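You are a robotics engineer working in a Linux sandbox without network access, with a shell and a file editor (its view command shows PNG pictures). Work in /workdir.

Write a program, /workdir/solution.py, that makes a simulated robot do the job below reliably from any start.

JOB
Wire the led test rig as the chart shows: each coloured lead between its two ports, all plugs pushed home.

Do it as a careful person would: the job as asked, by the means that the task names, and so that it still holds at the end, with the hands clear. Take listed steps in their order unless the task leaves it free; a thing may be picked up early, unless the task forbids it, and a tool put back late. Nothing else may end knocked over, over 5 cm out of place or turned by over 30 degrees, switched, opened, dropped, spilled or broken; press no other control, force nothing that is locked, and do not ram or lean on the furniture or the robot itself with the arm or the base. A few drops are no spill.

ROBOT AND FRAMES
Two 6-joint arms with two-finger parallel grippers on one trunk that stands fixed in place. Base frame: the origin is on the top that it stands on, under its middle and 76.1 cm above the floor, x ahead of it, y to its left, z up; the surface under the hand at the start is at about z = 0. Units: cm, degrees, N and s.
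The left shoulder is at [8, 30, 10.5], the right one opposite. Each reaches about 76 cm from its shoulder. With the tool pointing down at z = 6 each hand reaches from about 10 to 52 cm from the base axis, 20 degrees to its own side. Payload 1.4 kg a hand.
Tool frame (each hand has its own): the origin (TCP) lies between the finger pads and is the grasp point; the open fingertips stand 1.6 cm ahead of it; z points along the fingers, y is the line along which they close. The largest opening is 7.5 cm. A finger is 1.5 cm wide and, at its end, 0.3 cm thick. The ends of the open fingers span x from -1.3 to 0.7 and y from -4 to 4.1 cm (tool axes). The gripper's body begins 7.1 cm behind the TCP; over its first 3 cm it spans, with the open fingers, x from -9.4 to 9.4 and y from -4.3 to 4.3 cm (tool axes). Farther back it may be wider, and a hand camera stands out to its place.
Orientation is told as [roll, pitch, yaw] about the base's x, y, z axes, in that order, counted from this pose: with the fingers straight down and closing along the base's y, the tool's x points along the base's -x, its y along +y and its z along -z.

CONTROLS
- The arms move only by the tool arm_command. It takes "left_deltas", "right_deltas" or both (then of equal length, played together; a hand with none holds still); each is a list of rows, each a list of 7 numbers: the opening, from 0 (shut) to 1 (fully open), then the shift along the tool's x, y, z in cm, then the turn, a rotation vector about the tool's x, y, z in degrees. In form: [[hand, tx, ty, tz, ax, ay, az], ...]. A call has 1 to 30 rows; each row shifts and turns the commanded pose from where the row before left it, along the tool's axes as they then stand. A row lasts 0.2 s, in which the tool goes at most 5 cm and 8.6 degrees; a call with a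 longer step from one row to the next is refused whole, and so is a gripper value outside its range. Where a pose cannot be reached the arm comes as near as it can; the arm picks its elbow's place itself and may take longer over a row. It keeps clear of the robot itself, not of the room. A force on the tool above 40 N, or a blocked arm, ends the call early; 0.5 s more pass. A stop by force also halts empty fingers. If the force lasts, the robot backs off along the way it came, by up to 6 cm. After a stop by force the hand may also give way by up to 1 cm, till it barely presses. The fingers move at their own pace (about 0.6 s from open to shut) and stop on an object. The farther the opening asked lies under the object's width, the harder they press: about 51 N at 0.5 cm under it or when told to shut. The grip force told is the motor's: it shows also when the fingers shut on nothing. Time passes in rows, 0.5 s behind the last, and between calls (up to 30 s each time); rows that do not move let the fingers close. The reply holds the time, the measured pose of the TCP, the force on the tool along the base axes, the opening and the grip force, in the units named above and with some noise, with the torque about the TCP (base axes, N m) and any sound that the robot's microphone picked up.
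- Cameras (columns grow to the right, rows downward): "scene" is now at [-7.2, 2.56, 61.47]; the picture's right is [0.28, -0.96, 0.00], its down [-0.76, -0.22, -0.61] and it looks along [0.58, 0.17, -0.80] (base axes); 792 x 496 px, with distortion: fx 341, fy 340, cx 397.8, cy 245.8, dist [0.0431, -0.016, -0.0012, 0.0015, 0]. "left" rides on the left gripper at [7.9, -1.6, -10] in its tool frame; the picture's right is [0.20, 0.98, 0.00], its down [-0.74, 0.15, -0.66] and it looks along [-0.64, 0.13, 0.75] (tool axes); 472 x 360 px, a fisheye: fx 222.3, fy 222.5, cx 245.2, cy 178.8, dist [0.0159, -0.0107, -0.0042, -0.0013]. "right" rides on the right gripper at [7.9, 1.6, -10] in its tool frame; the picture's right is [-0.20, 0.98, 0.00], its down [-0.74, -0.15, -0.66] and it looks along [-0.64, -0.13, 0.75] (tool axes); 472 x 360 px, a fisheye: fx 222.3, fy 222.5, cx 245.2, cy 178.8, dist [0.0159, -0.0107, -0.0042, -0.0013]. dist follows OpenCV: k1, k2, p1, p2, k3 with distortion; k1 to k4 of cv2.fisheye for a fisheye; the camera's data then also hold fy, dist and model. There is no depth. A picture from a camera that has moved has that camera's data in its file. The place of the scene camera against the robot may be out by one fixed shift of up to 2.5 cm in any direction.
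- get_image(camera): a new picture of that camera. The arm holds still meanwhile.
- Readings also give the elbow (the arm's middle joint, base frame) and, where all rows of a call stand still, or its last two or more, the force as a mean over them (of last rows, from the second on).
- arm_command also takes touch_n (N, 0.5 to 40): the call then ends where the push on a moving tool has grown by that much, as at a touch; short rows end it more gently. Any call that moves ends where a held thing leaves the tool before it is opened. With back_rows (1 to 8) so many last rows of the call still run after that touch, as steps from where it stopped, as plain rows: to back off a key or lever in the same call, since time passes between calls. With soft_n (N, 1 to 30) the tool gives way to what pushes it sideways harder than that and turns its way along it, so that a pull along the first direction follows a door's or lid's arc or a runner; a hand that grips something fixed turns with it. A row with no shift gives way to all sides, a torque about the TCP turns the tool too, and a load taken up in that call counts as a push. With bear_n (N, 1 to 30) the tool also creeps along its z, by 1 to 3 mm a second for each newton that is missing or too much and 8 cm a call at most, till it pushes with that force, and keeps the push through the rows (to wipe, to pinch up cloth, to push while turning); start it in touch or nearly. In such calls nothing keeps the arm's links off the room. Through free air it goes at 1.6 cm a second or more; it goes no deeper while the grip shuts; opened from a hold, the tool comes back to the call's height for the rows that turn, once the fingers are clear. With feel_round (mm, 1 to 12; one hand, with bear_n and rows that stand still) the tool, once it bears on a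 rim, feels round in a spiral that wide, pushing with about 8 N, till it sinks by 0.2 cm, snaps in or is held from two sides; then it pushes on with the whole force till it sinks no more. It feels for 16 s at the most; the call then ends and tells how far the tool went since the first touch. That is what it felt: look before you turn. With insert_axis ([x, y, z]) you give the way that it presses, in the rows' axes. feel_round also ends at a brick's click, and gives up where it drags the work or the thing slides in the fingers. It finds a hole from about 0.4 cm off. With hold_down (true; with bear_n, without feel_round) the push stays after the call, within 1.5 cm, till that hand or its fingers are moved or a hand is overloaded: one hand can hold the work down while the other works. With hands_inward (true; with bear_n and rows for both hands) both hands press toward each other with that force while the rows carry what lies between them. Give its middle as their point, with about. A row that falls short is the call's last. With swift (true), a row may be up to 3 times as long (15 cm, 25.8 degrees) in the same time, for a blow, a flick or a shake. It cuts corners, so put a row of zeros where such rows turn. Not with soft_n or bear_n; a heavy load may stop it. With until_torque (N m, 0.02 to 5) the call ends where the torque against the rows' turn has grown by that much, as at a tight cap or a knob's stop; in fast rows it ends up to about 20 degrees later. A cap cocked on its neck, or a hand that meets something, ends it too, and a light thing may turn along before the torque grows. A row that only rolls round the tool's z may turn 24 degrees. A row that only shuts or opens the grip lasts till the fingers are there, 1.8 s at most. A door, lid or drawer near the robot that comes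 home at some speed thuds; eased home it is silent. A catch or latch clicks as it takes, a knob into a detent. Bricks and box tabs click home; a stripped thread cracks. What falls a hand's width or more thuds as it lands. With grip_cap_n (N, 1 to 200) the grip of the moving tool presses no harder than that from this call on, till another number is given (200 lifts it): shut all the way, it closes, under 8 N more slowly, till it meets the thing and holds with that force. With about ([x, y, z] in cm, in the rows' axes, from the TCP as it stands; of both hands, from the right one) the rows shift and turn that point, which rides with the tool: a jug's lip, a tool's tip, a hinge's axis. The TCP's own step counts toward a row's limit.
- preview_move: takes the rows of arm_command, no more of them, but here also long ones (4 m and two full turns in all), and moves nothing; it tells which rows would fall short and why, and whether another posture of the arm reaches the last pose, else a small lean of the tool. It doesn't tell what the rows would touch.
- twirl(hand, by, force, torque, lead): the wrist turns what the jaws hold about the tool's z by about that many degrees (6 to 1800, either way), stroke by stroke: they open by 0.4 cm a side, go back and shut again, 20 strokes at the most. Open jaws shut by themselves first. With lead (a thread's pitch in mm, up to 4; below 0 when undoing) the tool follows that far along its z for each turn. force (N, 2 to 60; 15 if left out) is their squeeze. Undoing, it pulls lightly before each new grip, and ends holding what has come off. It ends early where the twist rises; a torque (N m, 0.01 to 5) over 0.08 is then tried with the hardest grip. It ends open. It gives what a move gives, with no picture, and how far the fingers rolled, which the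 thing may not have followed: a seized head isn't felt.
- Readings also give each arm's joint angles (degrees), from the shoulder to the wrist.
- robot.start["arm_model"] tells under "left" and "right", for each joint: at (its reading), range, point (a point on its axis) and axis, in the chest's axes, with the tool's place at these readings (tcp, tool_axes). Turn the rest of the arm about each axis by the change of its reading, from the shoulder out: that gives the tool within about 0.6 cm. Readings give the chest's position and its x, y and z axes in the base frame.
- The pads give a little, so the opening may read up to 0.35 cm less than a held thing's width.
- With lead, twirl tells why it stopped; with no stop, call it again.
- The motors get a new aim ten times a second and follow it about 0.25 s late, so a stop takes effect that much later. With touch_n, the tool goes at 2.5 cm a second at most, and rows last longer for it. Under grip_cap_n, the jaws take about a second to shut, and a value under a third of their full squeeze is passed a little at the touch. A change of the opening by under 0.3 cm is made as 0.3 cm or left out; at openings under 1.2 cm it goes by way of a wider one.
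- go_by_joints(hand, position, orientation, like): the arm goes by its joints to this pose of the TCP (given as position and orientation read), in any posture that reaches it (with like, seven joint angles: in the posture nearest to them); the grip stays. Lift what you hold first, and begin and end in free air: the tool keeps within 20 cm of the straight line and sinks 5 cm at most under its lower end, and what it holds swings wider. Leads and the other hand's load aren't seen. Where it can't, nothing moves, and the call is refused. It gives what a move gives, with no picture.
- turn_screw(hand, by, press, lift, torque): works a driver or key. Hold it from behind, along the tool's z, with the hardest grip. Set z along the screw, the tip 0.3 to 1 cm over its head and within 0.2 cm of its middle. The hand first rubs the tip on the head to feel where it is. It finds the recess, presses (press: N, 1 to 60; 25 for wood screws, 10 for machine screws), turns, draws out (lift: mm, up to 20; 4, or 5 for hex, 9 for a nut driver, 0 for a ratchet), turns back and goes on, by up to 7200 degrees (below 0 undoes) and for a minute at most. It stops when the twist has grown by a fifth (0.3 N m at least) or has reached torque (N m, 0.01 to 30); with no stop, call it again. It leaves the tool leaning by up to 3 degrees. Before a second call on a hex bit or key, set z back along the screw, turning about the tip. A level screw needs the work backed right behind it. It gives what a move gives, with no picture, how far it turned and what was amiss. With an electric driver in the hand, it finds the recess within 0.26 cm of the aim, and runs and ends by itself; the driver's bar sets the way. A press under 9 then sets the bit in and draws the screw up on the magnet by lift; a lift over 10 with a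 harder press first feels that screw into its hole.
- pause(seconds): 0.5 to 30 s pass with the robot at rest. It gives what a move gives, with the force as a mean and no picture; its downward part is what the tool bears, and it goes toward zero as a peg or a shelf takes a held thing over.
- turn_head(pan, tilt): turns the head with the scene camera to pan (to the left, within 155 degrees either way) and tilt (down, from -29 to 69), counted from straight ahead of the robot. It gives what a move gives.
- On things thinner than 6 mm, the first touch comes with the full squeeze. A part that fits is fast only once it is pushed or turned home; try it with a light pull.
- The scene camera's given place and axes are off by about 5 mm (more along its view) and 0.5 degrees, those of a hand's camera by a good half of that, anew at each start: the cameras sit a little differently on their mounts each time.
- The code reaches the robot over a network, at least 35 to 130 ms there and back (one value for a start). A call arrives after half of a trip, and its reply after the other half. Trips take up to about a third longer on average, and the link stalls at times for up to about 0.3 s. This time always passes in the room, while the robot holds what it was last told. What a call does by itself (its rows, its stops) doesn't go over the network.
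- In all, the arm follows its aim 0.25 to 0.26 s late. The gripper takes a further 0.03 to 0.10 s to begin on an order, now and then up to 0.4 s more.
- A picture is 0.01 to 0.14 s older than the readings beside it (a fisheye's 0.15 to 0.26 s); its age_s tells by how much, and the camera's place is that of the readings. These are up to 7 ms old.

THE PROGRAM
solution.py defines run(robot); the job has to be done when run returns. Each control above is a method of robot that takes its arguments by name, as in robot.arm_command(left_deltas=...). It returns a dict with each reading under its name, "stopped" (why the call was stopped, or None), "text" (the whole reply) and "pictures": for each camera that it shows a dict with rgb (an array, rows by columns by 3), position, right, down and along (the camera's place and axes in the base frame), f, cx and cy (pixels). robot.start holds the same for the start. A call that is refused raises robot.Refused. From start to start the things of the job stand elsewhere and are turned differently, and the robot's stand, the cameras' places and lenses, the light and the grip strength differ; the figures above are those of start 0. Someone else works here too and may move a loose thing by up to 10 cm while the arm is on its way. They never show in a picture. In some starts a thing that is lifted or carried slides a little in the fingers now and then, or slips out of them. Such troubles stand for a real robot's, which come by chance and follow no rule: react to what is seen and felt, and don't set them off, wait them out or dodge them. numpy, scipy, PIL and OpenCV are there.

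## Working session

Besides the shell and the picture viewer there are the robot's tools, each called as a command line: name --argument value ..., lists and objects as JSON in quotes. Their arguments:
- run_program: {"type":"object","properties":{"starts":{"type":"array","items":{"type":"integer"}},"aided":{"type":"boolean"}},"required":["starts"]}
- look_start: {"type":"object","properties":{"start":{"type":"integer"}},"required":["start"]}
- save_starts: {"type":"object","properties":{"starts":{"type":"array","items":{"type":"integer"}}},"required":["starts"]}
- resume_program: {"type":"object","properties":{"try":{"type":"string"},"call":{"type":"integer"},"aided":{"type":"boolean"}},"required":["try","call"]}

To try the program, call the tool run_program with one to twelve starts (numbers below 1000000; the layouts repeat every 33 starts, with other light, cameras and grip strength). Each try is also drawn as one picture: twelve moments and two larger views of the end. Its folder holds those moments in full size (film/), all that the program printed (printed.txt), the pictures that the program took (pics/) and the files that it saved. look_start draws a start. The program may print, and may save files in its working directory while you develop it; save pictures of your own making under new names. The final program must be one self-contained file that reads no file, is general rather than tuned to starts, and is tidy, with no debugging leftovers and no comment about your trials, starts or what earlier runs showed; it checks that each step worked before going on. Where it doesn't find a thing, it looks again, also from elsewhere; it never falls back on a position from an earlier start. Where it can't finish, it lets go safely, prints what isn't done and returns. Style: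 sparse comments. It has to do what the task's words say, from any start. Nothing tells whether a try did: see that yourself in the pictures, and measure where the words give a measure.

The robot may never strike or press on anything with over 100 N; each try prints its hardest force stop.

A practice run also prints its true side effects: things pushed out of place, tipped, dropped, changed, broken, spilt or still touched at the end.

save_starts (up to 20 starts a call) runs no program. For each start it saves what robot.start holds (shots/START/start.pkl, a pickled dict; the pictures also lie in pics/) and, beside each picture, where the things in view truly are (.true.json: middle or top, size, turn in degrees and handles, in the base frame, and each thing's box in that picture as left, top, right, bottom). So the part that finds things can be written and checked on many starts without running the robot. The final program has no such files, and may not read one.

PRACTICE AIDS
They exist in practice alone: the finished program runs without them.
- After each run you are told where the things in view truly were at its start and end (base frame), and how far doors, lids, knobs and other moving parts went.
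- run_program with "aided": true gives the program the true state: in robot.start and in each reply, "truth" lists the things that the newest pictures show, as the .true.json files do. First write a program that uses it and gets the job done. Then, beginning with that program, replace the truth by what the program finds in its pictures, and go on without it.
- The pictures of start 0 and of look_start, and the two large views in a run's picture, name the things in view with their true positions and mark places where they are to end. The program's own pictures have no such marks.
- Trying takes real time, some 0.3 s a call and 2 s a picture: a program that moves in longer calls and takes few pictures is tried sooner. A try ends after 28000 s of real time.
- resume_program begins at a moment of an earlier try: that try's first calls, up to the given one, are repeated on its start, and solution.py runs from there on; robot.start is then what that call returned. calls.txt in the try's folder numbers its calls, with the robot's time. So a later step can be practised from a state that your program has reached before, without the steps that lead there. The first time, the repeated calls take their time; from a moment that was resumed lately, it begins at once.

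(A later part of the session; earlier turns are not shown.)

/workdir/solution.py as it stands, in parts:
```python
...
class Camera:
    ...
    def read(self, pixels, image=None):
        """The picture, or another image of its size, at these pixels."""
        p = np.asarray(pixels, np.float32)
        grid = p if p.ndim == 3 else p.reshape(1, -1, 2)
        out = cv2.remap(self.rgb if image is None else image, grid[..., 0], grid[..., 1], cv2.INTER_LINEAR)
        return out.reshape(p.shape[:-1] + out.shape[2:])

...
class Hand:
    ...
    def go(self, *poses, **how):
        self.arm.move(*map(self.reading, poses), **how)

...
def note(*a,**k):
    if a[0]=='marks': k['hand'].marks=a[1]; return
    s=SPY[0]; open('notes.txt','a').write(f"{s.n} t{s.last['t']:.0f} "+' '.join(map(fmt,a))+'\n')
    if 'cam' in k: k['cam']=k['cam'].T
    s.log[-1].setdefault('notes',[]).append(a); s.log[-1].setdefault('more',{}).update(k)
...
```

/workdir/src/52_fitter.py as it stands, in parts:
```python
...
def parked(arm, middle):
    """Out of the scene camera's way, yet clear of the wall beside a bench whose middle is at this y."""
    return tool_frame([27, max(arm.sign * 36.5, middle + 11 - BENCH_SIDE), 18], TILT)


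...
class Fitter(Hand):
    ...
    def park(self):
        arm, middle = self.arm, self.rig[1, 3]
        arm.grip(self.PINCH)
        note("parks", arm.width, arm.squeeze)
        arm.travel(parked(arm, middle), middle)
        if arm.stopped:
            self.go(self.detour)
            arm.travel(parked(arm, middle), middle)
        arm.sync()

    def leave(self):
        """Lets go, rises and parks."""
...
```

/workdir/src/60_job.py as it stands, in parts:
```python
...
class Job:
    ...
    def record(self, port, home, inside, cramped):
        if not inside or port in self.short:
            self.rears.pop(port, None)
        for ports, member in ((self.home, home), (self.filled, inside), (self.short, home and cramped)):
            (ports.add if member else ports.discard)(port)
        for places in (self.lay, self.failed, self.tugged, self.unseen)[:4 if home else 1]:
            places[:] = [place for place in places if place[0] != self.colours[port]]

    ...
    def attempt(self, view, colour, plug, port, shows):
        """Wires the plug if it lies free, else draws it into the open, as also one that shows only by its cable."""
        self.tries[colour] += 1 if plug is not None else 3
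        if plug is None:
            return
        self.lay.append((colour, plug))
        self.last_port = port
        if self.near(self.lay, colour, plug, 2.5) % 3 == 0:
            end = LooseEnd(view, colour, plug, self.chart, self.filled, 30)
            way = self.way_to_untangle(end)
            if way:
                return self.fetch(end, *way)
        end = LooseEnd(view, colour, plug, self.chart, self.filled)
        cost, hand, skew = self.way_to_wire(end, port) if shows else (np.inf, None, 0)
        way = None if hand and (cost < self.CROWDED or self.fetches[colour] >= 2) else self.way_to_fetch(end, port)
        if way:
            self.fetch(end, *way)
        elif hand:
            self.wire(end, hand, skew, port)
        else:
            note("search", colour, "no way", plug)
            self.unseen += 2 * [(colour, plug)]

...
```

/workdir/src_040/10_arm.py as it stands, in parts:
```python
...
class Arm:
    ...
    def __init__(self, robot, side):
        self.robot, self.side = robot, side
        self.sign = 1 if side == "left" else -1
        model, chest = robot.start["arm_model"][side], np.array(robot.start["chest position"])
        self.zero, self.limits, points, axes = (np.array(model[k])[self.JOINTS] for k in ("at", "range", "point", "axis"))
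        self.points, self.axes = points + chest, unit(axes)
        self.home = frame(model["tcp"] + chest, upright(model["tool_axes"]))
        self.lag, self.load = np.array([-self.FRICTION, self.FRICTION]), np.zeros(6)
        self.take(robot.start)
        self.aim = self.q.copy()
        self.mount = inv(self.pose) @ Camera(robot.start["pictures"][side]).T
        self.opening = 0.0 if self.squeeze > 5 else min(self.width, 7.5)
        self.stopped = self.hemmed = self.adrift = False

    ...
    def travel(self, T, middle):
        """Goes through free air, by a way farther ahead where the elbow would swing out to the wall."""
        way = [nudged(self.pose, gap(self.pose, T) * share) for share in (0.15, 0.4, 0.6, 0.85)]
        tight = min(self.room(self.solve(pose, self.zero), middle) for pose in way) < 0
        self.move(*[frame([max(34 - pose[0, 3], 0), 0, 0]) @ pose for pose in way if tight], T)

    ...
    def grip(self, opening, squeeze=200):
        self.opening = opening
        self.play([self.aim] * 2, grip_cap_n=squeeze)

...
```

View /workdir/v/b.png

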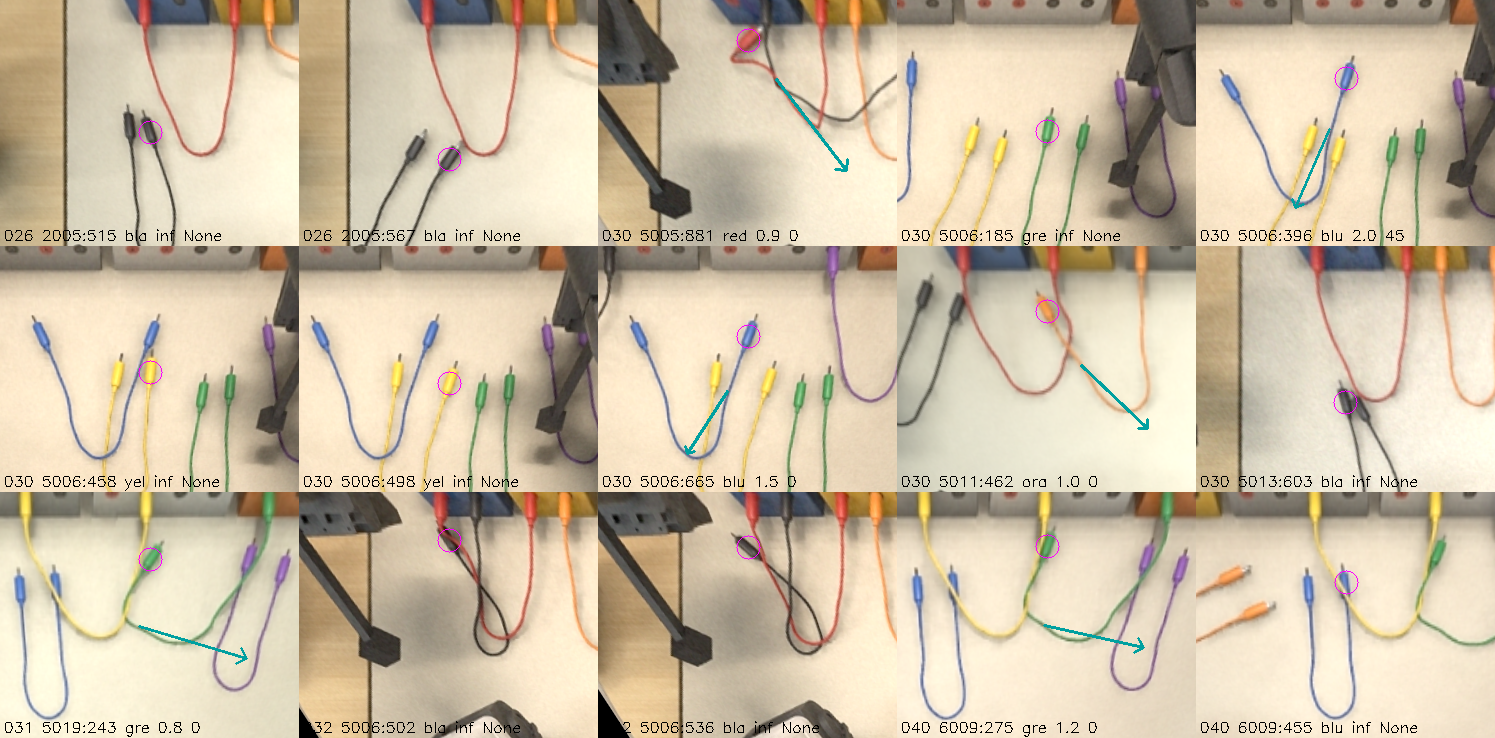

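```bash
cd /workdir && python3 - <<'E'
def sub(f,a,b):
    s=open(f).read(); assert s.count(a)==1,(f,a,s.count(a)); open(f,'w').write(s.replace(a,b))
F='src/52_fitter.py'
sub(F,'''        arm.grip(self.PINCH)
        note("parks", arm.width, arm.squeeze)
        arm.travel(parked(arm, middle), middle)
        if arm.stopped:
            self.go(self.detour)
            arm.travel(parked(arm, middle), middle)
''','''        arm.travel(parked(arm, middle), middle)
        if arm.stopped:
            self.go(self.detour)
            arm.travel(parked(arm, middle), middle)
        arm.grip(self.PINCH)
        note("parks", arm.width, arm.squeeze)
''')
sub('src/10_arm.py',"self.opening = 0.0 if self.squeeze > 5 else min(self.width, 7.5)","self.opening = min(self.width, 7.5)")
J='src/60_job.py'
sub(J,'''        for places in (self.lay, self.failed, self.tugged, self.unseen)[:4 if home else 1]:
''','''        for places in [self.lay] + home * [self.failed, self.tugged, self.unseen]:
''')
sub(J,'''        """Wires the plug if it lies free, else draws it into the open, as also one that shows only by its cable."""''',
'''        """Wires the plug if it lies free, else draws it into the open, as also one that shows only by its cable.

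        A plug that keeps coming to rest in the same place is taken to be caught."""''')
E
sed -i 's/self\.lay\b/self.rested/g' src/60_job.py; grep -n "rested\|lay_down" src/60_job.py | cut -c1-150; ./final.sh; awk 'length>140' solution.py | wc -l; wc -l solution.py; ./build.sh steps.py e11.py; cp -r src src_044
```

```text
16:        self.failed, self.tugged, self.unseen, self.rested = [], [], [], []
215:                    self.lay_down(hand, end.view, port)
222:    def lay_down(self, hand, view, port):
235:        for places in [self.rested] + home * [self.failed, self.tugged, self.unseen]:
250:            self.lay_down(hand, view, port)
283:        self.rested.append((colour, plug))
285:        if self.near(self.rested, colour, plug, 2.5) % 3 == 0:
unused: ['run']
0
1526 solution.py
unused: ['true_near']
```

run_program --starts '[6009,5019,6016,6019,6020,5006,5005,5011,5021,5063,5048,5013]' --aided true

```text
start 6009: the program ran to its end; ended at 1163 s after 794 calls; force stops 1, the hardest at 40 N; side effects: none; picture: runs/044_start6009/film.png
truly, at the start (base frame, cm): black test lead middle [26.3, 31.5, 0.3]; black test plug middle [35.9, 36.0, 0.6], turned -77.0 degrees; black test plug middle [36.9, 31.5, 0.6], turned -77.0 degrees; red test lead middle [25.8, 20.6, 0.4]; red test plug middle [34.9, 24.8, 0.6], turned -78.0 degrees; red test plug middle [36.3, 22.7, 0.7], turned -71.0 degrees; orange test lead middle [25.5, 17.5, 0.4]; orange test plug middle [36.9, 15.5, 0.6], turned -109.0 degrees; orange test plug middle [32.8, 11.4, 0.6], turned -108.0 degrees; blue test lead middle [25.0, 3.4, 0.3]; blue test plug middle [35.1, 6.5, 0.6], turned -85.0 degrees; blue test plug middle [35.5, 1.9, 0.6], turned -85.0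 degrees; yellow test lead middle [23.9, -8.5, 0.4]; yellow test plug middle [33.5, -3.9, 0.6], turned -77.0 degrees; yellow test plug middle [34.5, -8.4, 0.6], turned -77.0 degrees; green test lead middle [20.6, -12.0, 0.3]
truly, at the end (base frame, cm): black test lead middle [35.4, 20.7, 2.9]; black test plug middle [43.4, 9.6, 4.0], turned -91.0 degrees; black test plug middle [43.4, 31.4, 4.0], turned -90.0 degrees; red test lead middle [33.8, 28.5, 2.1]; red test plug middle [43.4, 35.6, 4.0], turned -89.0 degrees; red test plug middle [43.4, 24.6, 4.0], turned -90.0 degrees; orange test lead middle [34.0, 18.2, 2.1]; orange test plug middle [43.4, 20.4, 4.0], turned -90.0 degrees; orange test plug middle [43.4, 13.8, 4.0], turned -90.0 degrees; blue test lead middle [37.1, -6.5, 2.1]; blue test plug middle [43.4, -13.6, 4.0], turned -91.0 degrees; blue test plug middle [43.4, 1.2, 4.0], turned -90.0 degrees; yellow test lead middle [34.1, -3.0, 1.9]; yellow test plug middle [43.4, 5.4, 4.0], turned -89.0 degrees; yellow test plug middle [43.4, -9.4, 4.0], turned -90.0 degrees; green test lead middle [34.9, -14.1, 2.0]
0 missing ['All plugs are home.'] cpu 83

start 5019: the program ran to its end; ended at 993 s after 710 calls; force stops 0; side effects: none; picture: runs/044_start5019/film.png
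truly, at the start (base frame, cm): black test lead middle [26.3, 31.5, 0.3]; black test plug middle [35.9, 36.0, 0.6], turned -77.0 degrees; black test plug middle [36.9, 31.5, 0.6], turned -77.0 degrees; red test lead middle [25.8, 20.6, 0.4]; red test plug middle [34.9, 24.8, 0.6], turned -78.0 degrees; red test plug middle [36.3, 22.7, 0.7], turned -71.0 degrees; orange test lead middle [25.5, 17.5, 0.4]; orange test plug middle [36.9, 15.5, 0.6], turned -109.0 degrees; orange test plug middle [32.8, 11.4, 0.6], turned -108.0 degrees; blue test lead middle [25.0, 3.4, 0.3]; blue test plug middle [35.1, 6.5, 0.6], turned -85.0 degrees; blue test plug middle [35.5, 1.9, 0.6], turned -85.0 degrees; yellow test lead middle [23.9, -8.5, 0.4]; yellow test plug middle [33.5, -3.9, 0.6], turned -77.0 degrees; yellow test plug middle [34.5, -8.4, 0.6], turned -77.0 degrees; green test lead middle [20.6, -12.0, 0.3]
truly, at the end (base frame, cm): black test lead middle [35.3, 20.7, 2.8]; black test plug middle [43.4, 9.6, 4.0], turned -91.0 degrees; black test plug middle [43.4, 31.4, 4.0], turned -90.0 degrees; red test lead middle [33.8, 28.6, 2.1]; red test plug middle [43.4, 35.6, 4.0], turned -89.0 degrees; red test plug middle [43.4, 24.6, 4.0], turned -90.0 degrees; orange test lead middle [34.1, 18.2, 2.1]; orange test plug middle [43.4, 20.4, 4.0], turned -90.0 degrees; orange test plug middle [43.4, 13.8, 4.0], turned -90.0 degrees; blue test lead middle [34.9, -5.8, 2.5]; blue test plug middle [43.4, -13.6, 4.0], turned -90.0 degrees; blue test plug middle [43.4, 1.2, 4.0], turned -90.0 degrees; yellow test lead middle [34.4, -3.6, 1.9]; yellow test plug middle [43.4, 5.4, 4.0], turned -90.0 degrees; yellow test plug middle [43.4, -9.4, 4.0], turned -90.0 degrees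; green test lead middle [34.4, -14.7, 2.3]
0 missing ['All plugs are home.'] cpu 71

start 6016: the program ran to its end; ended at 822 s after 603 calls; force stops 0; side effects: none; picture: runs/044_start6016/film.png
truly, at the start (base frame, cm): black test lead middle [27.3, 29.8, 0.3]; black test plug middle [36.4, 35.3, 0.6], turned -71.0 degrees; black test plug middle [37.9, 31.0, 0.6], turned -71.0 degrees; red test lead middle [23.4, 22.7, 0.3]; red test plug middle [34.0, 23.3, 0.6], turned -100.0 degrees; red test plug middle [33.3, 18.8, 0.6], turned -100.0 degrees; orange test lead middle [24.2, 9.4, 0.3]; orange test plug middle [34.7, 10.1, 0.6], turned -99.0 degrees; orange test plug middle [34.0, 5.5, 0.6], turned -99.0 degrees; blue test lead middle [26.4, -3.8, 0.3]; blue test plug middle [36.5, -0.4, 0.6], turned -84.0 degrees; blue test plug middle [37.0, -5.0, 0.6], turned -84.0 degrees; yellow test lead middle [19.8, -12.5, 0.3]; yellow test plug middle [29.9, -9.6, 0.6], turned -80.0 degrees; yellow test plug middle [29.9, -11.0, 0.6], turned -73.0 degrees; green test lead middle [26.6, -20.3, 0.3]
truly, at the end (base frame, cm): black test lead middle [35.6, 15.4, 3.3]; black test plug middle [43.4, 4.6, 4.0], turned -90.0 degrees; black test plug middle [43.4, 26.4, 4.0], turned -90.0 degrees; red test lead middle [33.6, 24.4, 1.9]; red test plug middle [43.4, 30.6, 4.0], turned -89.0 degrees; red test plug middle [43.4, 19.6, 4.0], turned -90.0 degrees; orange test lead middle [33.3, 11.8, 2.1]; orange test plug middle [43.4, 15.4, 4.0], turned -90.0 degrees; orange test plug middle [43.4, 8.8, 4.0], turned -90.0 degrees; blue test lead middle [33.8, -11.0, 2.2]; blue test plug middle [43.4, -3.8, 4.0], turned -90.0 degrees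; blue test plug middle [43.3, -18.6, 4.0], turned -90.0 degrees; yellow test lead middle [33.9, -7.1, 2.1]; yellow test plug middle [43.4, 0.4, 4.0], turned -90.0 degrees; yellow test plug middle [43.4, -14.4, 4.0], turned -90.0 degrees; green test lead middle [34.4, -19.7, 2.4]
0 missing ['All plugs are home.'] cpu 61

start 6019: the program ran to its end; ended at 815 s after 604 calls; force stops 0; side effects: none; picture: runs/044_start6019/film.png
truly, at the start (base frame, cm): black test lead middle [26.4, 34.1, 0.3]; black test plug middle [37.0, 34.2, 0.6], turned -102.0 degrees; black test plug middle [36.1, 29.7, 0.6], turned -102.0 degrees; red test lead middle [23.4, 21.5, 0.3]; red test plug middle [33.7, 24.1, 0.6], turned -88.0 degrees; red test plug middle [33.8, 19.5, 0.6], turned -88.0 degrees; orange test lead middle [21.9, 15.0, 0.3]; orange test plug middle [32.5, 14.7, 0.6], turned -104.0 degrees; orange test plug middle [31.4, 10.3, 0.6], turned -104.0 degrees; blue test lead middle [25.4, 2.7, 0.3]; blue test plug middle [35.9, 4.4, 0.6], turned -93.0 degrees; blue test plug middle [35.6, -0.2, 0.6], turned -93.0 degrees; yellow test lead middle [19.9, -8.0, 0.3]; yellow test plug middle [30.4, -4.6, 0.6], turned -79.0 degrees; yellow test plug middle [29.8, -9.1, 0.6], turned -82.0 degrees; green test lead middle [22.4, -15.9, 0.3]
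truly, at the end (base frame, cm): black test lead middle [34.9, 20.5, 2.8]; black test plug middle [43.4, 31.4, 4.0], turned -90.0 degrees; black test plug middle [43.4, 9.6, 4.0], turned -90.0 degrees; red test lead middle [33.5, 29.9, 2.1]; red test plug middle [43.4, 35.6, 4.0], turned -90.0 degrees; red test plug middle [43.4, 24.6, 4.0], turned -90.0 degrees; orange test lead middle [33.3, 17.1, 2.1]; orange test plug middle [43.4, 20.4, 4.0], turned -90.0 degrees; orange test plug middle [43.4, 13.8, 4.0], turned -90.0 degrees; blue test lead middle [33.8, -6.1, 2.3]; blue test plug middle [43.4, 1.2, 4.0], turned -90.0 degrees; blue test plug middle [43.4, -13.6, 4.0], turned -90.0 degrees; yellow test lead middle [33.9, -2.1, 1.9]; yellow test plug middle [43.4, 5.4, 4.0], turned -90.0 degrees; yellow test plug middle [43.4, -9.4, 4.0], turned -90.0 degrees; green test lead middle [34.5, -14.8, 2.2]
0 missing ['All plugs are home.'] cpu 56

start 6020: the program ran to its end; ended at 1060 s after 743 calls; force stops 0; side effects: none; picture: runs/044_start6020/film.png
truly, at the start (base frame, cm): black test lead middle [19.0, 22.9, 0.4]; black test plug middle [28.5, 27.4, 0.6], turned -75.0 degrees; black test plug middle [29.7, 23.3, 0.6], turned -78.0 degrees; red test lead middle [20.5, 17.1, 0.3]; red test plug middle [31.2, 17.1, 0.6], turned -99.0 degrees; red test plug middle [30.1, 12.6, 0.6], turned -103.0 degrees; orange test lead middle [23.3, 6.2, 0.3]; orange test plug middle [34.8, 6.3, 0.6], turned -97.0 degrees; orange test plug middle [31.4, -0.3, 0.6], turned -113.0 degrees; blue test lead middle [24.4, -2.7, 0.3]; blue test plug middle [34.4, -2.9, 0.6], turned -108.0 degrees; blue test plug middle [34.2, -7.9, 0.6],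 turned -107.0 degrees; yellow test lead middle [25.4, -21.1, 0.3]; yellow test plug middle [31.7, -13.4, 0.6], turned -61.0 degrees; yellow test plug middle [36.6, -18.1, 0.6], turned -64.0 degrees; green test lead middle [26.5, -24.0, 0.5]
truly, at the end (base frame, cm): black test lead middle [34.9, 10.5, 3.0]; black test plug middle [43.4, 21.4, 4.0], turned -90.0 degrees; black test plug middle [43.4, -0.4, 4.0], turned -91.0 degrees; red test lead middle [33.7, 19.7, 2.3]; red test plug middle [43.4, 25.6, 4.0], turned -90.0 degrees; red test plug middle [43.4, 14.6, 4.0], turned -90.0 degrees; orange test lead middle [33.3, 7.2, 2.1]; orange test plug middle [43.4, 10.4, 4.0], turned -90.0 degrees; orange test plug middle [43.4, 3.8, 4.0], turned -91.0 degrees; blue test lead middle [35.2, -14.2, 2.7]; blue test plug middle [43.4, -8.8, 4.0], turned -90.0 degrees; blue test plug middle [43.4, -23.6, 4.0], turned -91.0 degrees; yellow test lead middle [34.0, -12.8, 2.1]; yellow test plug middle [43.4, -4.6, 4.0], turned -89.0 degrees; yellow test plug middle [43.4, -19.4, 4.0], turned -90.0 degrees; green test lead middle [34.6, -23.7, 2.4]
0 missing ['All plugs are home.'] cpu 91

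start 5006: the program ran to its end; ended at 941 s after 657 calls; force stops 0; side effects: none; picture: runs/044_start5006/film.png
truly, at the start (base frame, cm): black test lead middle [23.8, 46.2, 0.3]; black test plug middle [34.5, 46.6, 0.6], turned -101.0 degrees; black test plug middle [33.6, 42.0, 0.6], turned -101.0 degrees; red test lead middle [21.4, 27.3, 0.3]; red test plug middle [30.9, 32.0, 0.6], turned -76.0 degrees; red test plug middle [32.0, 27.5, 0.6], turned -76.0 degrees; orange test lead middle [22.6, 20.6, 0.3]; orange test plug middle [32.8, 23.2, 0.6], turned -88.0 degrees; orange test plug middle [33.0, 18.6, 0.6], turned -88.0 degrees; blue test lead middle [23.1, 12.1, 0.3]; blue test plug middle [33.6, 13.8, 0.6], turned -93.0 degrees; blue test plug middle [33.3, 9.2, 0.6], turned -93.0 degrees; yellow test lead middle [16.3, 0.7, 0.3]; yellow test plug middle [26.9, 0.7, 0.6], turned -103.0 degrees; yellow test plug middle [25.9, -3.8, 0.6], turned -103.0 degrees; green test lead middle [15.4, -8.6, 0.3]
truly, at the end (base frame, cm): black test lead middle [30.7, 25.4, 3.2]; black test plug middle [38.4, 14.6, 4.0], turned -91.0 degrees; black test plug middle [38.4, 36.4, 4.0], turned -90.0 degrees; red test lead middle [28.6, 35.0, 2.0]; red test plug middle [38.4, 40.6, 4.0], turned -90.0 degrees; red test plug middle [38.4, 29.6, 4.0], turned -90.0 degrees; orange test lead middle [28.3, 21.7, 2.1]; orange test plug middle [38.4, 25.4, 4.0], turned -90.0 degrees; orange test plug middle [38.4, 18.8, 4.0], turned -90.0 degrees; blue test lead middle [30.1, -1.2, 2.8]; blue test plug middle [38.4, -8.6, 4.0], turned -90.0 degrees; blue test plug middle [38.4, 6.2, 4.0], turned -90.0 degrees; yellow test lead middle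 [28.9, 2.9, 2.0]; yellow test plug middle [38.4, 10.4, 4.0], turned -90.0 degrees; yellow test plug middle [38.4, -4.4, 4.0], turned -90.0 degrees; green test lead middle [29.5, -9.9, 2.4]
0 missing ['All plugs are home.'] cpu 80

start 5005: the program ran to its end; ended at 880 s after 645 calls; force stops 0; side effects: none; picture: runs/044_start5005/film.png
truly, at the start (base frame, cm): black test lead middle [21.7, 42.8, 0.3]; black test plug middle [32.2, 44.6, 0.6], turned -93.0 degrees; black test plug middle [32.0, 40.0, 0.6], turned -93.0 degrees; red test lead middle [19.4, 29.3, 0.3]; red test plug middle [29.8, 31.1, 0.6], turned -93.0 degrees; red test plug middle [29.6, 26.5, 0.6], turned -93.0 degrees; orange test lead middle [25.5, 20.4, 0.3]; orange test plug middle [36.0, 22.1, 0.6], turned -93.0 degrees; orange test plug middle [35.7, 17.5, 0.6], turned -93.0 degrees; blue test lead middle [26.0, 6.1, 0.3]; blue test plug middle [35.9, 10.0, 0.6], turned -81.0 degrees; blue test plug middle [36.6, 5.5, 0.6], turned -81.0 degrees; yellow test lead middle [23.8, -1.4, 0.3]; yellow test plug middle [34.3, 0.1, 0.6], turned -94.0 degrees; yellow test plug middle [33.9, -4.4, 0.6], turned -94.0 degrees; green test lead middle [19.7, -13.1, 0.3]
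truly, at the end (base frame, cm): black test lead middle [37.3, 25.2, 3.4]; black test plug middle [43.4, 36.4, 4.0], turned -90.0 degrees; black test plug middle [43.4, 14.6, 4.0], turned -90.0 degrees; red test lead middle [33.5, 35.1, 2.1]; red test plug middle [43.4, 40.6, 4.0], turned -90.0 degrees; red test plug middle [43.4, 29.6, 4.0], turned -90.0 degrees; orange test lead middle [33.5, 21.0, 2.0]; orange test plug middle [43.4, 25.4, 4.0], turned -90.0 degrees; orange test plug middle [43.4, 18.8, 4.0], turned -90.0 degrees; blue test lead middle [35.1, -1.1, 2.6]; blue test plug middle [43.4, -8.6, 4.0], turned -90.0 degrees; blue test plug middle [43.4, 6.2, 4.0], turned -90.0 degrees; yellow test lead middle [33.9, 2.9, 1.9]; yellow test plug middle [43.4, 10.4, 4.0], turned -90.0 degrees; yellow test plug middle [43.4, -4.4, 4.0], turned -90.0 degrees; green test lead middle [34.5, -9.8, 2.3]
0 missing ['All plugs are home.'] cpu 66

start 5011: the program ran to its end; ended at 1118 s after 808 calls; force stops 2, the hardest at 40 N; side effects: none; picture: runs/044_start5011/film.png
truly, at the start (base frame, cm): black test lead middle [31.0, 38.9, 0.3]; black test plug middle [41.5, 37.2, 0.6], turned -112.0 degrees; black test plug middle [39.8, 32.9, 0.6], turned -112.0 degrees; red test lead middle [21.0, 15.6, 0.3]; red test plug middle [30.7, 20.2, 0.6], turned -78.0 degrees; red test plug middle [31.5, 15.4, 0.6], turned -74.0 degrees; orange test lead middle [29.2, 11.5, 0.4]; orange test plug middle [38.8, 13.9, 0.6], turned -91.0 degrees; orange test plug middle [40.2, 9.4, 0.6], turned -92.0 degrees; blue test lead middle [27.6, 0.2, 0.3]; blue test plug middle [38.2, 1.2, 0.6], turned -97.0 degrees; blue test plug middle [37.6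, -3.3, 0.6], turned -97.0 degrees; yellow test lead middle [23.2, -8.6, 0.3]; yellow test plug middle [33.7, -7.3, 0.6], turned -96.0 degrees; yellow test plug middle [33.2, -11.9, 0.6], turned -96.0 degrees; green test lead middle [26.8, -21.1, 0.3]
truly, at the end (base frame, cm): black test lead middle [34.9, 15.5, 2.6]; black test plug middle [43.4, 26.4, 4.0], turned -90.0 degrees; black test plug middle [43.4, 4.6, 4.0], turned -91.0 degrees; red test lead middle [37.7, 22.6, 3.7]; red test plug middle [43.4, 30.6, 4.0], turned -89.0 degrees; red test plug middle [43.4, 19.6, 4.0], turned 89.0 degrees; orange test lead middle [33.3, 12.1, 2.1]; orange test plug middle [43.4, 15.4, 4.0], turned -90.0 degrees; orange test plug middle [43.4, 8.8, 4.0], turned -90.0 degrees; blue test lead middle [35.1, -11.2, 2.5]; blue test plug middle [43.4, -18.6, 4.0], turned -90.0 degrees; blue test plug middle [43.4, -3.8, 4.0], turned -89.0 degrees; yellow test lead middle [33.9, -7.2, 2.0]; yellow test plug middle [43.4, 0.4, 4.0], turned -89.0 degrees; yellow test plug middle [43.4, -14.4, 4.0], turned -90.0 degrees; green test lead middle [34.5, -19.8, 2.2]
0 missing ['All plugs are home.'] cpu 135

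start 5021: the program ran to its end; ended at 1083 s after 787 calls; force stops 0; side effects: none; picture: runs/044_start5021/film.png
truly, at the start (base frame, cm): black test lead middle [20.4, 26.5, 0.3]; black test plug middle [30.8, 24.3, 0.6], turned -114.0 degrees; black test plug middle [28.9, 20.1, 0.6], turned -116.0 degrees; red test lead middle [25.3, 19.4, 0.3]; red test plug middle [35.9, 19.1, 0.6], turned -105.0 degrees; red test plug middle [34.7, 14.6, 0.6], turned -105.0 degrees; orange test lead middle [24.4, 7.4, 0.3]; orange test plug middle [35.0, 8.1, 0.6], turned -99.0 degrees; orange test plug middle [34.2, 3.5, 0.6], turned -99.0 degrees; blue test lead middle [29.1, -4.8, 0.3]; blue test plug middle [39.7, -5.4, 0.6], turned -106.0 degrees; blue test plug middle [38.5, -9.9, 0.6], turned -106.0 degrees; yellow test lead middle [20.8, -13.7, 0.3]; yellow test plug middle [31.2, -12.0, 0.6], turned -93.0 degrees; yellow test plug middle [31.0, -16.6, 0.6], turned -93.0 degrees; green test lead middle [22.8, -29.3, 0.3]
truly, at the end (base frame, cm): black test lead middle [34.9, 10.4, 2.8]; black test plug middle [43.4, 21.4, 4.0], turned -90.0 degrees; black test plug middle [43.4, -0.4, 4.0], turned -90.0 degrees; red test lead middle [33.6, 19.1, 2.2]; red test plug middle [43.3, 25.6, 4.0], turned -89.0 degrees; red test plug middle [43.4, 14.6, 4.0], turned -90.0 degrees; orange test lead middle [33.3, 7.2, 2.1]; orange test plug middle [43.4, 10.4, 4.0], turned -90.0 degrees; orange test plug middle [43.4, 3.8, 4.0], turned -90.0 degrees; blue test lead middle [33.9, -14.8, 1.4]; blue test plug middle [42.3, -4.3, 0.7], turned -60.0 degrees; blue test plug middle [43.4, -23.6, 4.0], turned -90.0 degrees; yellow test lead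 middle [34.0, -13.1, 2.0]; yellow test plug middle [43.3, -4.6, 4.0], turned -90.0 degrees; yellow test plug middle [43.4, -19.4, 4.0], turned -90.0 degrees; green test lead middle [34.5, -24.9, 2.2]
1 missing [] cpu 89

start 5063: the program ran to its end; ended at 793 s after 580 calls; force stops 0; side effects: none; picture: runs/044_start5063/film.png
truly, at the start (base frame, cm): black test lead middle [19.0, 22.9, 0.4]; black test plug middle [28.5, 27.4, 0.6], turned -75.0 degrees; black test plug middle [29.7, 23.3, 0.6], turned -78.0 degrees; red test lead middle [20.5, 17.1, 0.3]; red test plug middle [31.2, 17.1, 0.6], turned -99.0 degrees; red test plug middle [30.1, 12.6, 0.6], turned -103.0 degrees; orange test lead middle [23.3, 6.2, 0.3]; orange test plug middle [34.8, 6.3, 0.6], turned -97.0 degrees; orange test plug middle [31.4, -0.3, 0.6], turned -113.0 degrees; blue test lead middle [24.4, -2.7, 0.3]; blue test plug middle [34.4, -2.9, 0.6], turned -108.0 degrees; blue test plug middle [34.2, -7.9, 0.6], turned -107.0 degrees; yellow test lead middle [25.4, -21.1, 0.3]; yellow test plug middle [31.7, -13.4, 0.6], turned -61.0 degrees; yellow test plug middle [36.6, -18.1, 0.6], turned -64.0 degrees; green test lead middle [26.5, -24.0, 0.5]
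truly, at the end (base frame, cm): black test lead middle [35.7, 10.4, 3.2]; black test plug middle [43.4, -0.4, 4.0], turned -90.0 degrees; black test plug middle [43.4, 21.4, 4.0], turned -90.0 degrees; red test lead middle [33.5, 19.8, 2.1]; red test plug middle [43.4, 25.6, 4.0], turned -90.0 degrees; red test plug middle [43.4, 14.6, 4.0], turned -91.0 degrees; orange test lead middle [33.3, 6.9, 2.1]; orange test plug middle [43.4, 10.4, 4.0], turned -90.0 degrees; orange test plug middle [43.4, 3.8, 4.0], turned -91.0 degrees; blue test lead middle [33.8, -16.2, 2.2]; blue test plug middle [43.4, -8.8, 4.0], turned -90.0 degrees; blue test plug middle [43.4, -23.6, 4.0], turned -90.0 degrees; yellow test lead middle [33.9, -12.1, 2.1]; yellow test plug middle [43.4, -4.6, 4.0], turned -90.0 degrees; yellow test plug middle [43.4, -19.4, 4.0], turned -90.0 degrees; green test lead middle [34.7, -25.1, 2.0]
0 missing ['All plugs are home.'] cpu 60

start 5048: the program ran to its end; ended at 925 s after 695 calls; force stops 0; side effects: none; picture: runs/044_start5048/film.png
truly, at the start (base frame, cm): black test lead middle [28.2, 36.6, 0.3]; black test plug middle [35.7, 44.1, 0.6], turned -58.0 degrees; black test plug middle [38.1, 40.3, 0.6], turned -58.0 degrees; red test lead middle [19.4, 29.1, 0.4]; red test plug middle [30.0, 29.8, 0.6], turned -99.0 degrees; red test plug middle [29.3, 25.3, 0.7], turned -99.0 degrees; orange test lead middle [28.3, 24.2, 0.3]; orange test plug middle [38.6, 22.1, 0.6], turned -114.0 degrees; orange test plug middle [36.8, 17.9, 0.6], turned -114.0 degrees; blue test lead middle [27.7, 5.6, 0.3]; blue test plug middle [37.2, 10.2, 0.6], turned -77.0 degrees; blue test plug middle [38.4, 5.7, 0.6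], turned -77.0 degrees; yellow test lead middle [19.4, 3.4, 0.4]; yellow test plug middle [30.1, 4.8, 0.7], turned -90.0 degrees; yellow test plug middle [29.2, 0.2, 0.6], turned -97.0 degrees; green test lead middle [29.5, -4.4, 0.3]
truly, at the end (base frame, cm): black test lead middle [34.9, 25.5, 2.7]; black test plug middle [43.4, 36.4, 4.0], turned -90.0 degrees; black test plug middle [43.4, 14.6, 4.0], turned -91.0 degrees; red test lead middle [33.5, 35.1, 2.2]; red test plug middle [43.4, 40.6, 4.0], turned -90.0 degrees; red test plug middle [43.4, 29.6, 4.0], turned -90.0 degrees; orange test lead middle [33.3, 22.1, 2.0]; orange test plug middle [43.4, 25.4, 4.0], turned -90.0 degrees; orange test plug middle [43.4, 18.8, 4.0], turned -90.0 degrees; blue test lead middle [33.8, -1.1, 2.2]; blue test plug middle [43.4, 6.2, 4.0], turned -90.0 degrees; blue test plug middle [43.4, -8.6, 4.0], turned -90.0 degrees; yellow test lead middle [33.9, 3.1, 2.2]; yellow test plug middle [43.4, 10.4, 4.0], turned -90.0 degrees; yellow test plug middle [43.4, -4.4, 4.0], turned -90.0 degrees; green test lead middle [34.5, -9.8, 2.2]
0 missing ['All plugs are home.'] cpu 59

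start 5013: the program ran to its end; ended at 813 s after 582 calls; force stops 0; side effects: none; picture: runs/044_start5013/film.png
truly, at the start (base frame, cm): black test lead middle [22.3, 24.7, 0.3]; black test plug middle [31.2, 30.5, 0.6], turned -69.0 degrees; black test plug middle [32.8, 26.2, 0.6], turned -69.0 degrees; red test lead middle [21.7, 15.4, 0.3]; red test plug middle [30.3, 21.4, 0.6], turned -68.0 degrees; red test plug middle [32.1, 17.2, 0.6], turned -68.0 degrees; orange test lead middle [28.0, 6.7, 0.3]; orange test plug middle [37.1, 12.0, 0.6], turned -72.0 degrees; orange test plug middle [38.5, 7.7, 0.6], turned -72.0 degrees; blue test lead middle [23.3, -3.6, 0.5]; blue test plug middle [32.3, 0.5, 0.6], turned -80.0 degrees; blue test plug middle [34.4, -2.7, 0.6], turned -77.0 degrees; yellow test lead middle [22.7, -7.8, 0.3]; yellow test plug middle [34.2, -9.9, 0.6], turned -108.0 degrees; yellow test plug middle [30.3, -13.4, 0.6], turned -104.0 degrees; green test lead middle [19.5, -23.3, 0.3]
truly, at the end (base frame, cm): black test lead middle [36.0, 15.4, 2.9]; black test plug middle [43.4, 4.6, 4.0], turned -91.0 degrees; black test plug middle [43.4, 26.4, 4.0], turned -90.0 degrees; red test lead middle [33.6, 25.3, 2.1]; red test plug middle [43.4, 30.6, 4.0], turned -90.0 degrees; red test plug middle [43.4, 19.6, 4.0], turned -90.0 degrees; orange test lead middle [33.3, 11.5, 2.1]; orange test plug middle [43.4, 15.4, 4.0], turned -90.0 degrees; orange test plug middle [43.4, 8.8, 4.0], turned -90.0 degrees; blue test lead middle [33.9, -10.1, 2.3]; blue test plug middle [43.4, -3.8, 4.0], turned -90.0 degrees; blue test plug middle [43.4, -18.6, 4.0], turned -91.0 degrees; yellow test lead middle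 [34.0, -8.0, 2.2]; yellow test plug middle [43.4, 0.4, 4.0], turned -89.0 degrees; yellow test plug middle [43.4, -14.4, 4.0], turned -90.0 degrees; green test lead middle [34.5, -19.9, 2.1]
0 missing ['All plugs are home.'] cpu 55
```

```bash
cd /workdir; python3 s.py 044_start5021 bad | cut -c1-170; python3 s.py 044_start5011 bad | cut -c1-170;  python3 s.py 044_start6009 bad | cut -c1-170; grep -h "parks" runs/044*/notes.txt | awk '$5>2' | head; grep -c untangle runs/044*/notes.txt | tr '\n' ' '; grep -h pinch runs/044*/notes.txt | awk '{printf "%s/%s ",$4,$5}'
```

```text
== 044_start5021 clean 10 of 58 t t1082
  326 wire pur (-13,-31,19)>11 W1.17 g0.76,-1.39^^^ s 16/0!
  443 search blue -9.7 1.3
  443 tug blu (-3,1,22)>(-8,-3) s3 k0 cr0.48 e0,-1
  462 search blue -9.7 1.3
  462 search blue no way [-2.49 2. 0.64 28.42 0. ]
  468 search blue -9.7 0.8
  473 search blue 2.3 0.8
  478 search blue -21.7 0.8
  478 tug blu (-2,2,29)>(-12,-18) s7 k0 cr0.4 c0.00
  492 search blue -9.7 0.55
  497 search blue 2.3 0.55
  502 search blue -21.7 0.55
  502 search blue no way [-2.46 2.03 0.64 28.98 0. ]
  508 search blue -9.7 0.05
  513 search blue 2.3 0.05
  518 search blue -21.7 0.05
  518 search blue by cable None
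  519 wire bla (-15,27,-29)>5 cr0.37 s 16/0!
  554 tug bla (-15,30,80)>(-12,26) s4 k0 cr0.44
  572 wire bla (-11,30,79)>1 e-3,0 c0.17 SNAG
  595 tug bla (-12,30,82)>(-12,25) s4 k25 cr0.26 c0.09
  604 tug bla (-12,30,81)>(-18,6) s10 k0 cr0.23 SNAG
  619 tug bla (-13,30,97)>(-8,32) s0 k-20 cr0.26 c0.23
  647 search blue -9.7 0.04
  652 search blue 2.3 0.04
  657 search blue -21.7 0.04
  662 search blue 14.3 0.04
  667 search blue -33.7 0.04
  667 search blue by cable None
  673 search blue -9.7 0.05
  678 search blue 2.3 0.05
  683 search blue -21.7 0.05
  688 search blue 14.3 0.05
  693 search blue -33.7 0.05
  693 search blue by cable None
  694 wire bla (-10,30,70)>1 e0,2 W1.17 g1.46,-0.86^^^ s 16/4!
  740 search blue -9.7 0.04
  745 search blue 2.3 0.04
  750 search blue -21.7 0.04
  755 search blue 14.3 0.04
  760 search blue -33.7 0.04
  760 search blue by cable None
  766 search blue -9.7 0.05
  771 search blue 2.3 0.05
  776 search blue -21.7 0.05
  781 search blue 14.3 0.05
  786 search blue -33.7 0.05
  786 search blue by cable None
== 044_start5011 clean 8 of 22 t t1118
  60 tug red (-12,17,-10)>(-19,25) s8 k0 cr0.53
  74 wire red (-11,42,47)>2 cr0.4 c0.17 W0.41 g1.14,-0.88
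  94 tug red (-13,44,-151)>(-15,48) s0 k180 cr0.53 W0.52 g1.07,-1.1
  112 tug red (-14,44,-150)>(-10,41) s0 k180 cr0.47 W0.41 g1.17,-1.12
  130 tug red (-13,43,-152)>(-12,51) s2 k180 cr0.25 e-1.5,0 c0.24
  144 wire yel (-12,-10,-8)>9^^^ S(-0.3,-0.7) S(-0.1,-0.4)^^^ s 12/0!
  223 press yel>9 W1.18 g0.77,-0.62 16/4?
  285 wire gre (-8,-22,-3)>12^^^ S(-0.1,-0.9) s 12/0!
  344 wire gre (-7,-18,29)>8 W1.15 g1.05,-0.73 s 16/0!
  422 wire blu (-5,4,9)>10^^^ S(-0.3,-0.8) s 12/0!
  553 wire pur (-12,-30,24)>11 W0.0 g0.61,-1.15
  574 wire pur (-13,-28,30)>11 W1.15 g1.07,-0.76^ s 12/0? s 12/0!
  715 tug bla (-11,36,81)>(-10,27) s4 k0 cr0.4 e0,2
  770 wire red (-13,25,-90)>2 W1.15 g1.04,-0.76 s 16/4!
== 044_start6009 clean 13 of 35 t t1163
  133 wire yel (-4,-5,10)>6 s 16/4!
  209 wire gre (-5,-15,-37)>8 cr0.35 e0,-1 c0.22 W0.42 g0.59,-2.33
  227 tug gre (-5,-14,-28)>(-11,-11) s4 k0 cr0.24 e-5,0
  250 search green -12.48 0.69
  255 search green -0.48 0.83
  255 wire gre (-5,-12,-6)>8 e-1.5,1 c0.24 W0.59 g1.2,-1.16
  275 tug gre (-5,-15,-14)>(-8,-18) s0 k0 cr0.16 e0,-1 W0.45 g0.53,-1.07
  300 search green -12.61 0.62
  305 search green -0.61 0.79
  310 search green -24.61 0.79
  310 tug gre (-4,-12,-17)>(-9,-9) s0 k0 cr0.14 e-1.5,1 c0.23 c0.10
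  617 tug gre (-4,-14,-9)>(-19,-26) s10 k0 cr0. SNAG
  633 wire gre (-5,-14,-9)>8 e-5,0 W1.2 g1.07,-1.5
  654 press yel>9 16/4?
  680 search green -18.3 0.48
  685 search green -6.3 0.49
  690 search green -30.3 0.49
  695 search green 5.7 0.49
  700 search green -36. 0.49
  700 tug gre (-4,-13,10)>(-11,-15) s2 k0 cr0. e0,-1
  716 tug gre (-6,-15,-12)>(-10,-18) s2 k0 cr0. e-1.5,-1
  732 press yel>9 30/0?
runs/044_start5005/notes.txt:0 runs/044_start5006/notes.txt:0 runs/044_start5011/notes.txt:1 runs/044_start5013/notes.txt:0 runs/044_start5019/notes.txt:1 runs/044_start5021/notes.txt:2 runs/044_start5048/notes.txt:0 runs/044_start5063/notes.txt:0 runs/044_start6009/notes.txt:1 runs/044_start6016/notes.txt:0 runs/044_start6019/notes.txt:0 runs/044_start6020/notes.txt:1 0.29/8. 0.46/29.9 0.11/58.9 0.31/10. 0.22/0. 0.22/0.2 0.3/13.3 0.2/0.2 0.31/4.3 0./48.3 0.35/21.1 0.14/21.1 0.21/0. 0.16/53.7 0.13/54.2 0.3/11.2 0.46/28.4 0.31/6.3 0.41/17.8 0./43.3 0.49/24.7 1.15/56.2 0.28/11.5 0.22/0. 0.31/8.7 0.46/26.5 0.29/9.8 
```

```bash
cd /workdir && grep -H -B1 -A3 pinch runs/044*/notes.txt | grep -E "pinch" | awk '$5>35' | cut -c1-80; awk '$1>=60 && $1<=74' runs/044_start5011/notes.txt | grep -v -E "loose|shown" | cut -c1-140;  python3 s.py 044_start5021 | sed -n '8,17p' | cut -c1-120; awk '$1>=438 && $1<=492' runs/044_start5021/notes.txt | grep -v -E "shown|loose [^b]|black" | cut -c1-160; python3 sv.py 044_start5021:403,438,457,487,790 044_start5011:60,74,94
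```

```text
runs/044_start5006/notes.txt:384 t524 pinch 0.11 58.9
runs/044_start5013/notes.txt:433 t599 pinch 0. 48.3
runs/044_start5021/notes.txt:564 t757 pinch 0.16 53.7
runs/044_start5021/notes.txt:612 t845 pinch 0.13 54.2
runs/044_start6009/notes.txt:625 t924 pinch 0. 43.3
runs/044_start6009/notes.txt:726 t1067 pinch 1.15 56.2
60 t80 cost 1.06
60 t80 tug red [-12.35  17.12   0.64 -10.27   0.  ] [-19.31  24.68   0.64] 7.7 0 0.53
63 t87 cable red [-19.59  19.58   0.64 -70.27   0.  ] 0.99 17 0 [0 0 0]
68 t94 pinch 0.22 0.
72 t102 parks 0.15 0.1
73 t102 filled 1 0
74 t102 wire red [-10.84  42.1    0.64  47.     0.  ] 0.4 2
  250 wire gre (-14,-16,27)>8^^^ s 12/0!
  290 wire gre (-9,-20,-44)>12^ s 6/0!
  326 wire pur (-13,-31,19)>11 W1.17 g0.76,-1.39^^^ s 16/0!
  363 wire pur (-10,-34,-49)>13 s 16/0!
  400 wire blu (-7,-3,-17)>10^ s 12/0!
  443 search blue -9.7 1.3
  443 tug blu (-3,1,22)>(-8,-3) s3 k0 cr0.48 e0,-1
  462 search blue -9.7 1.3
  462 search blue no way [-2.49 2. 0.64 28.42 0. ]
  468 search blue -9.7 0.8
438 t579 loose blue
442 t586 parks 0.1 0.1
443 t586 loose blue [-2.64  1.45 21.65  1.3 ]
443 t586 search blue -9.7 1.3
443 t586 cost 1.22
443 t586 tug blue [-2.64  1.45  0.64 21.65  0.  ] [-8.24 -2.58  0.64] 2.8 0 0.48
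446 t592 cable blue [-5.2   0.33  0.64 21.65  0.  ] 0.93 14 0 [ 0 -1  0]
451 t599 pinch 0.21 0.
455 t606 parks 0.23 0.
456 t607 filled 11 0
457 t607 loose blue
461 t614 parks 0.23 0.1
462 t614 loose blue [-2.49  2.   28.42  1.3 ]
462 t614 search blue -9.7 1.3
462 t614 cost inf
462 t614 search blue no way [-2.49  2.    0.64 28.42  0.  ]
462 t614 filled 11 0
463 t614 loose blue
467 t621 parks 0.23 0.2
468 t622 loose blue [-2.47  2.03 28.91  0.8 ]
468 t622 search blue -9.7 0.8
472 t629 parks 0.23 0.1
473 t629 loose blue [-2.15  2.19 16.36  0.51]
473 t629 search blue 2.3 0.8
477 t634 parks 0.23 0.
478 t635 loose blue
478 t635 search blue -21.7 0.8
478 t635 cost 1.31 untangle
478 t635 tug blue [-2.47  2.03  0.64 28.91  0.  ] [-11.64 -17.94   0.64] 7. 0 0.4
481 t639 cable blue [-5.64 -4.2   0.64 66.41  0.  ] 0. 5 0 [0 0 0]
485 t646 parks 0.05 0.2
486 t647 filled 11 0
487 t647 loose blue
491 t654 parks 0.05 0.1
492 t655 loose blue [-2.46  2.03 28.98  0.55]
492 t655 search blue -9.7 0.55
```

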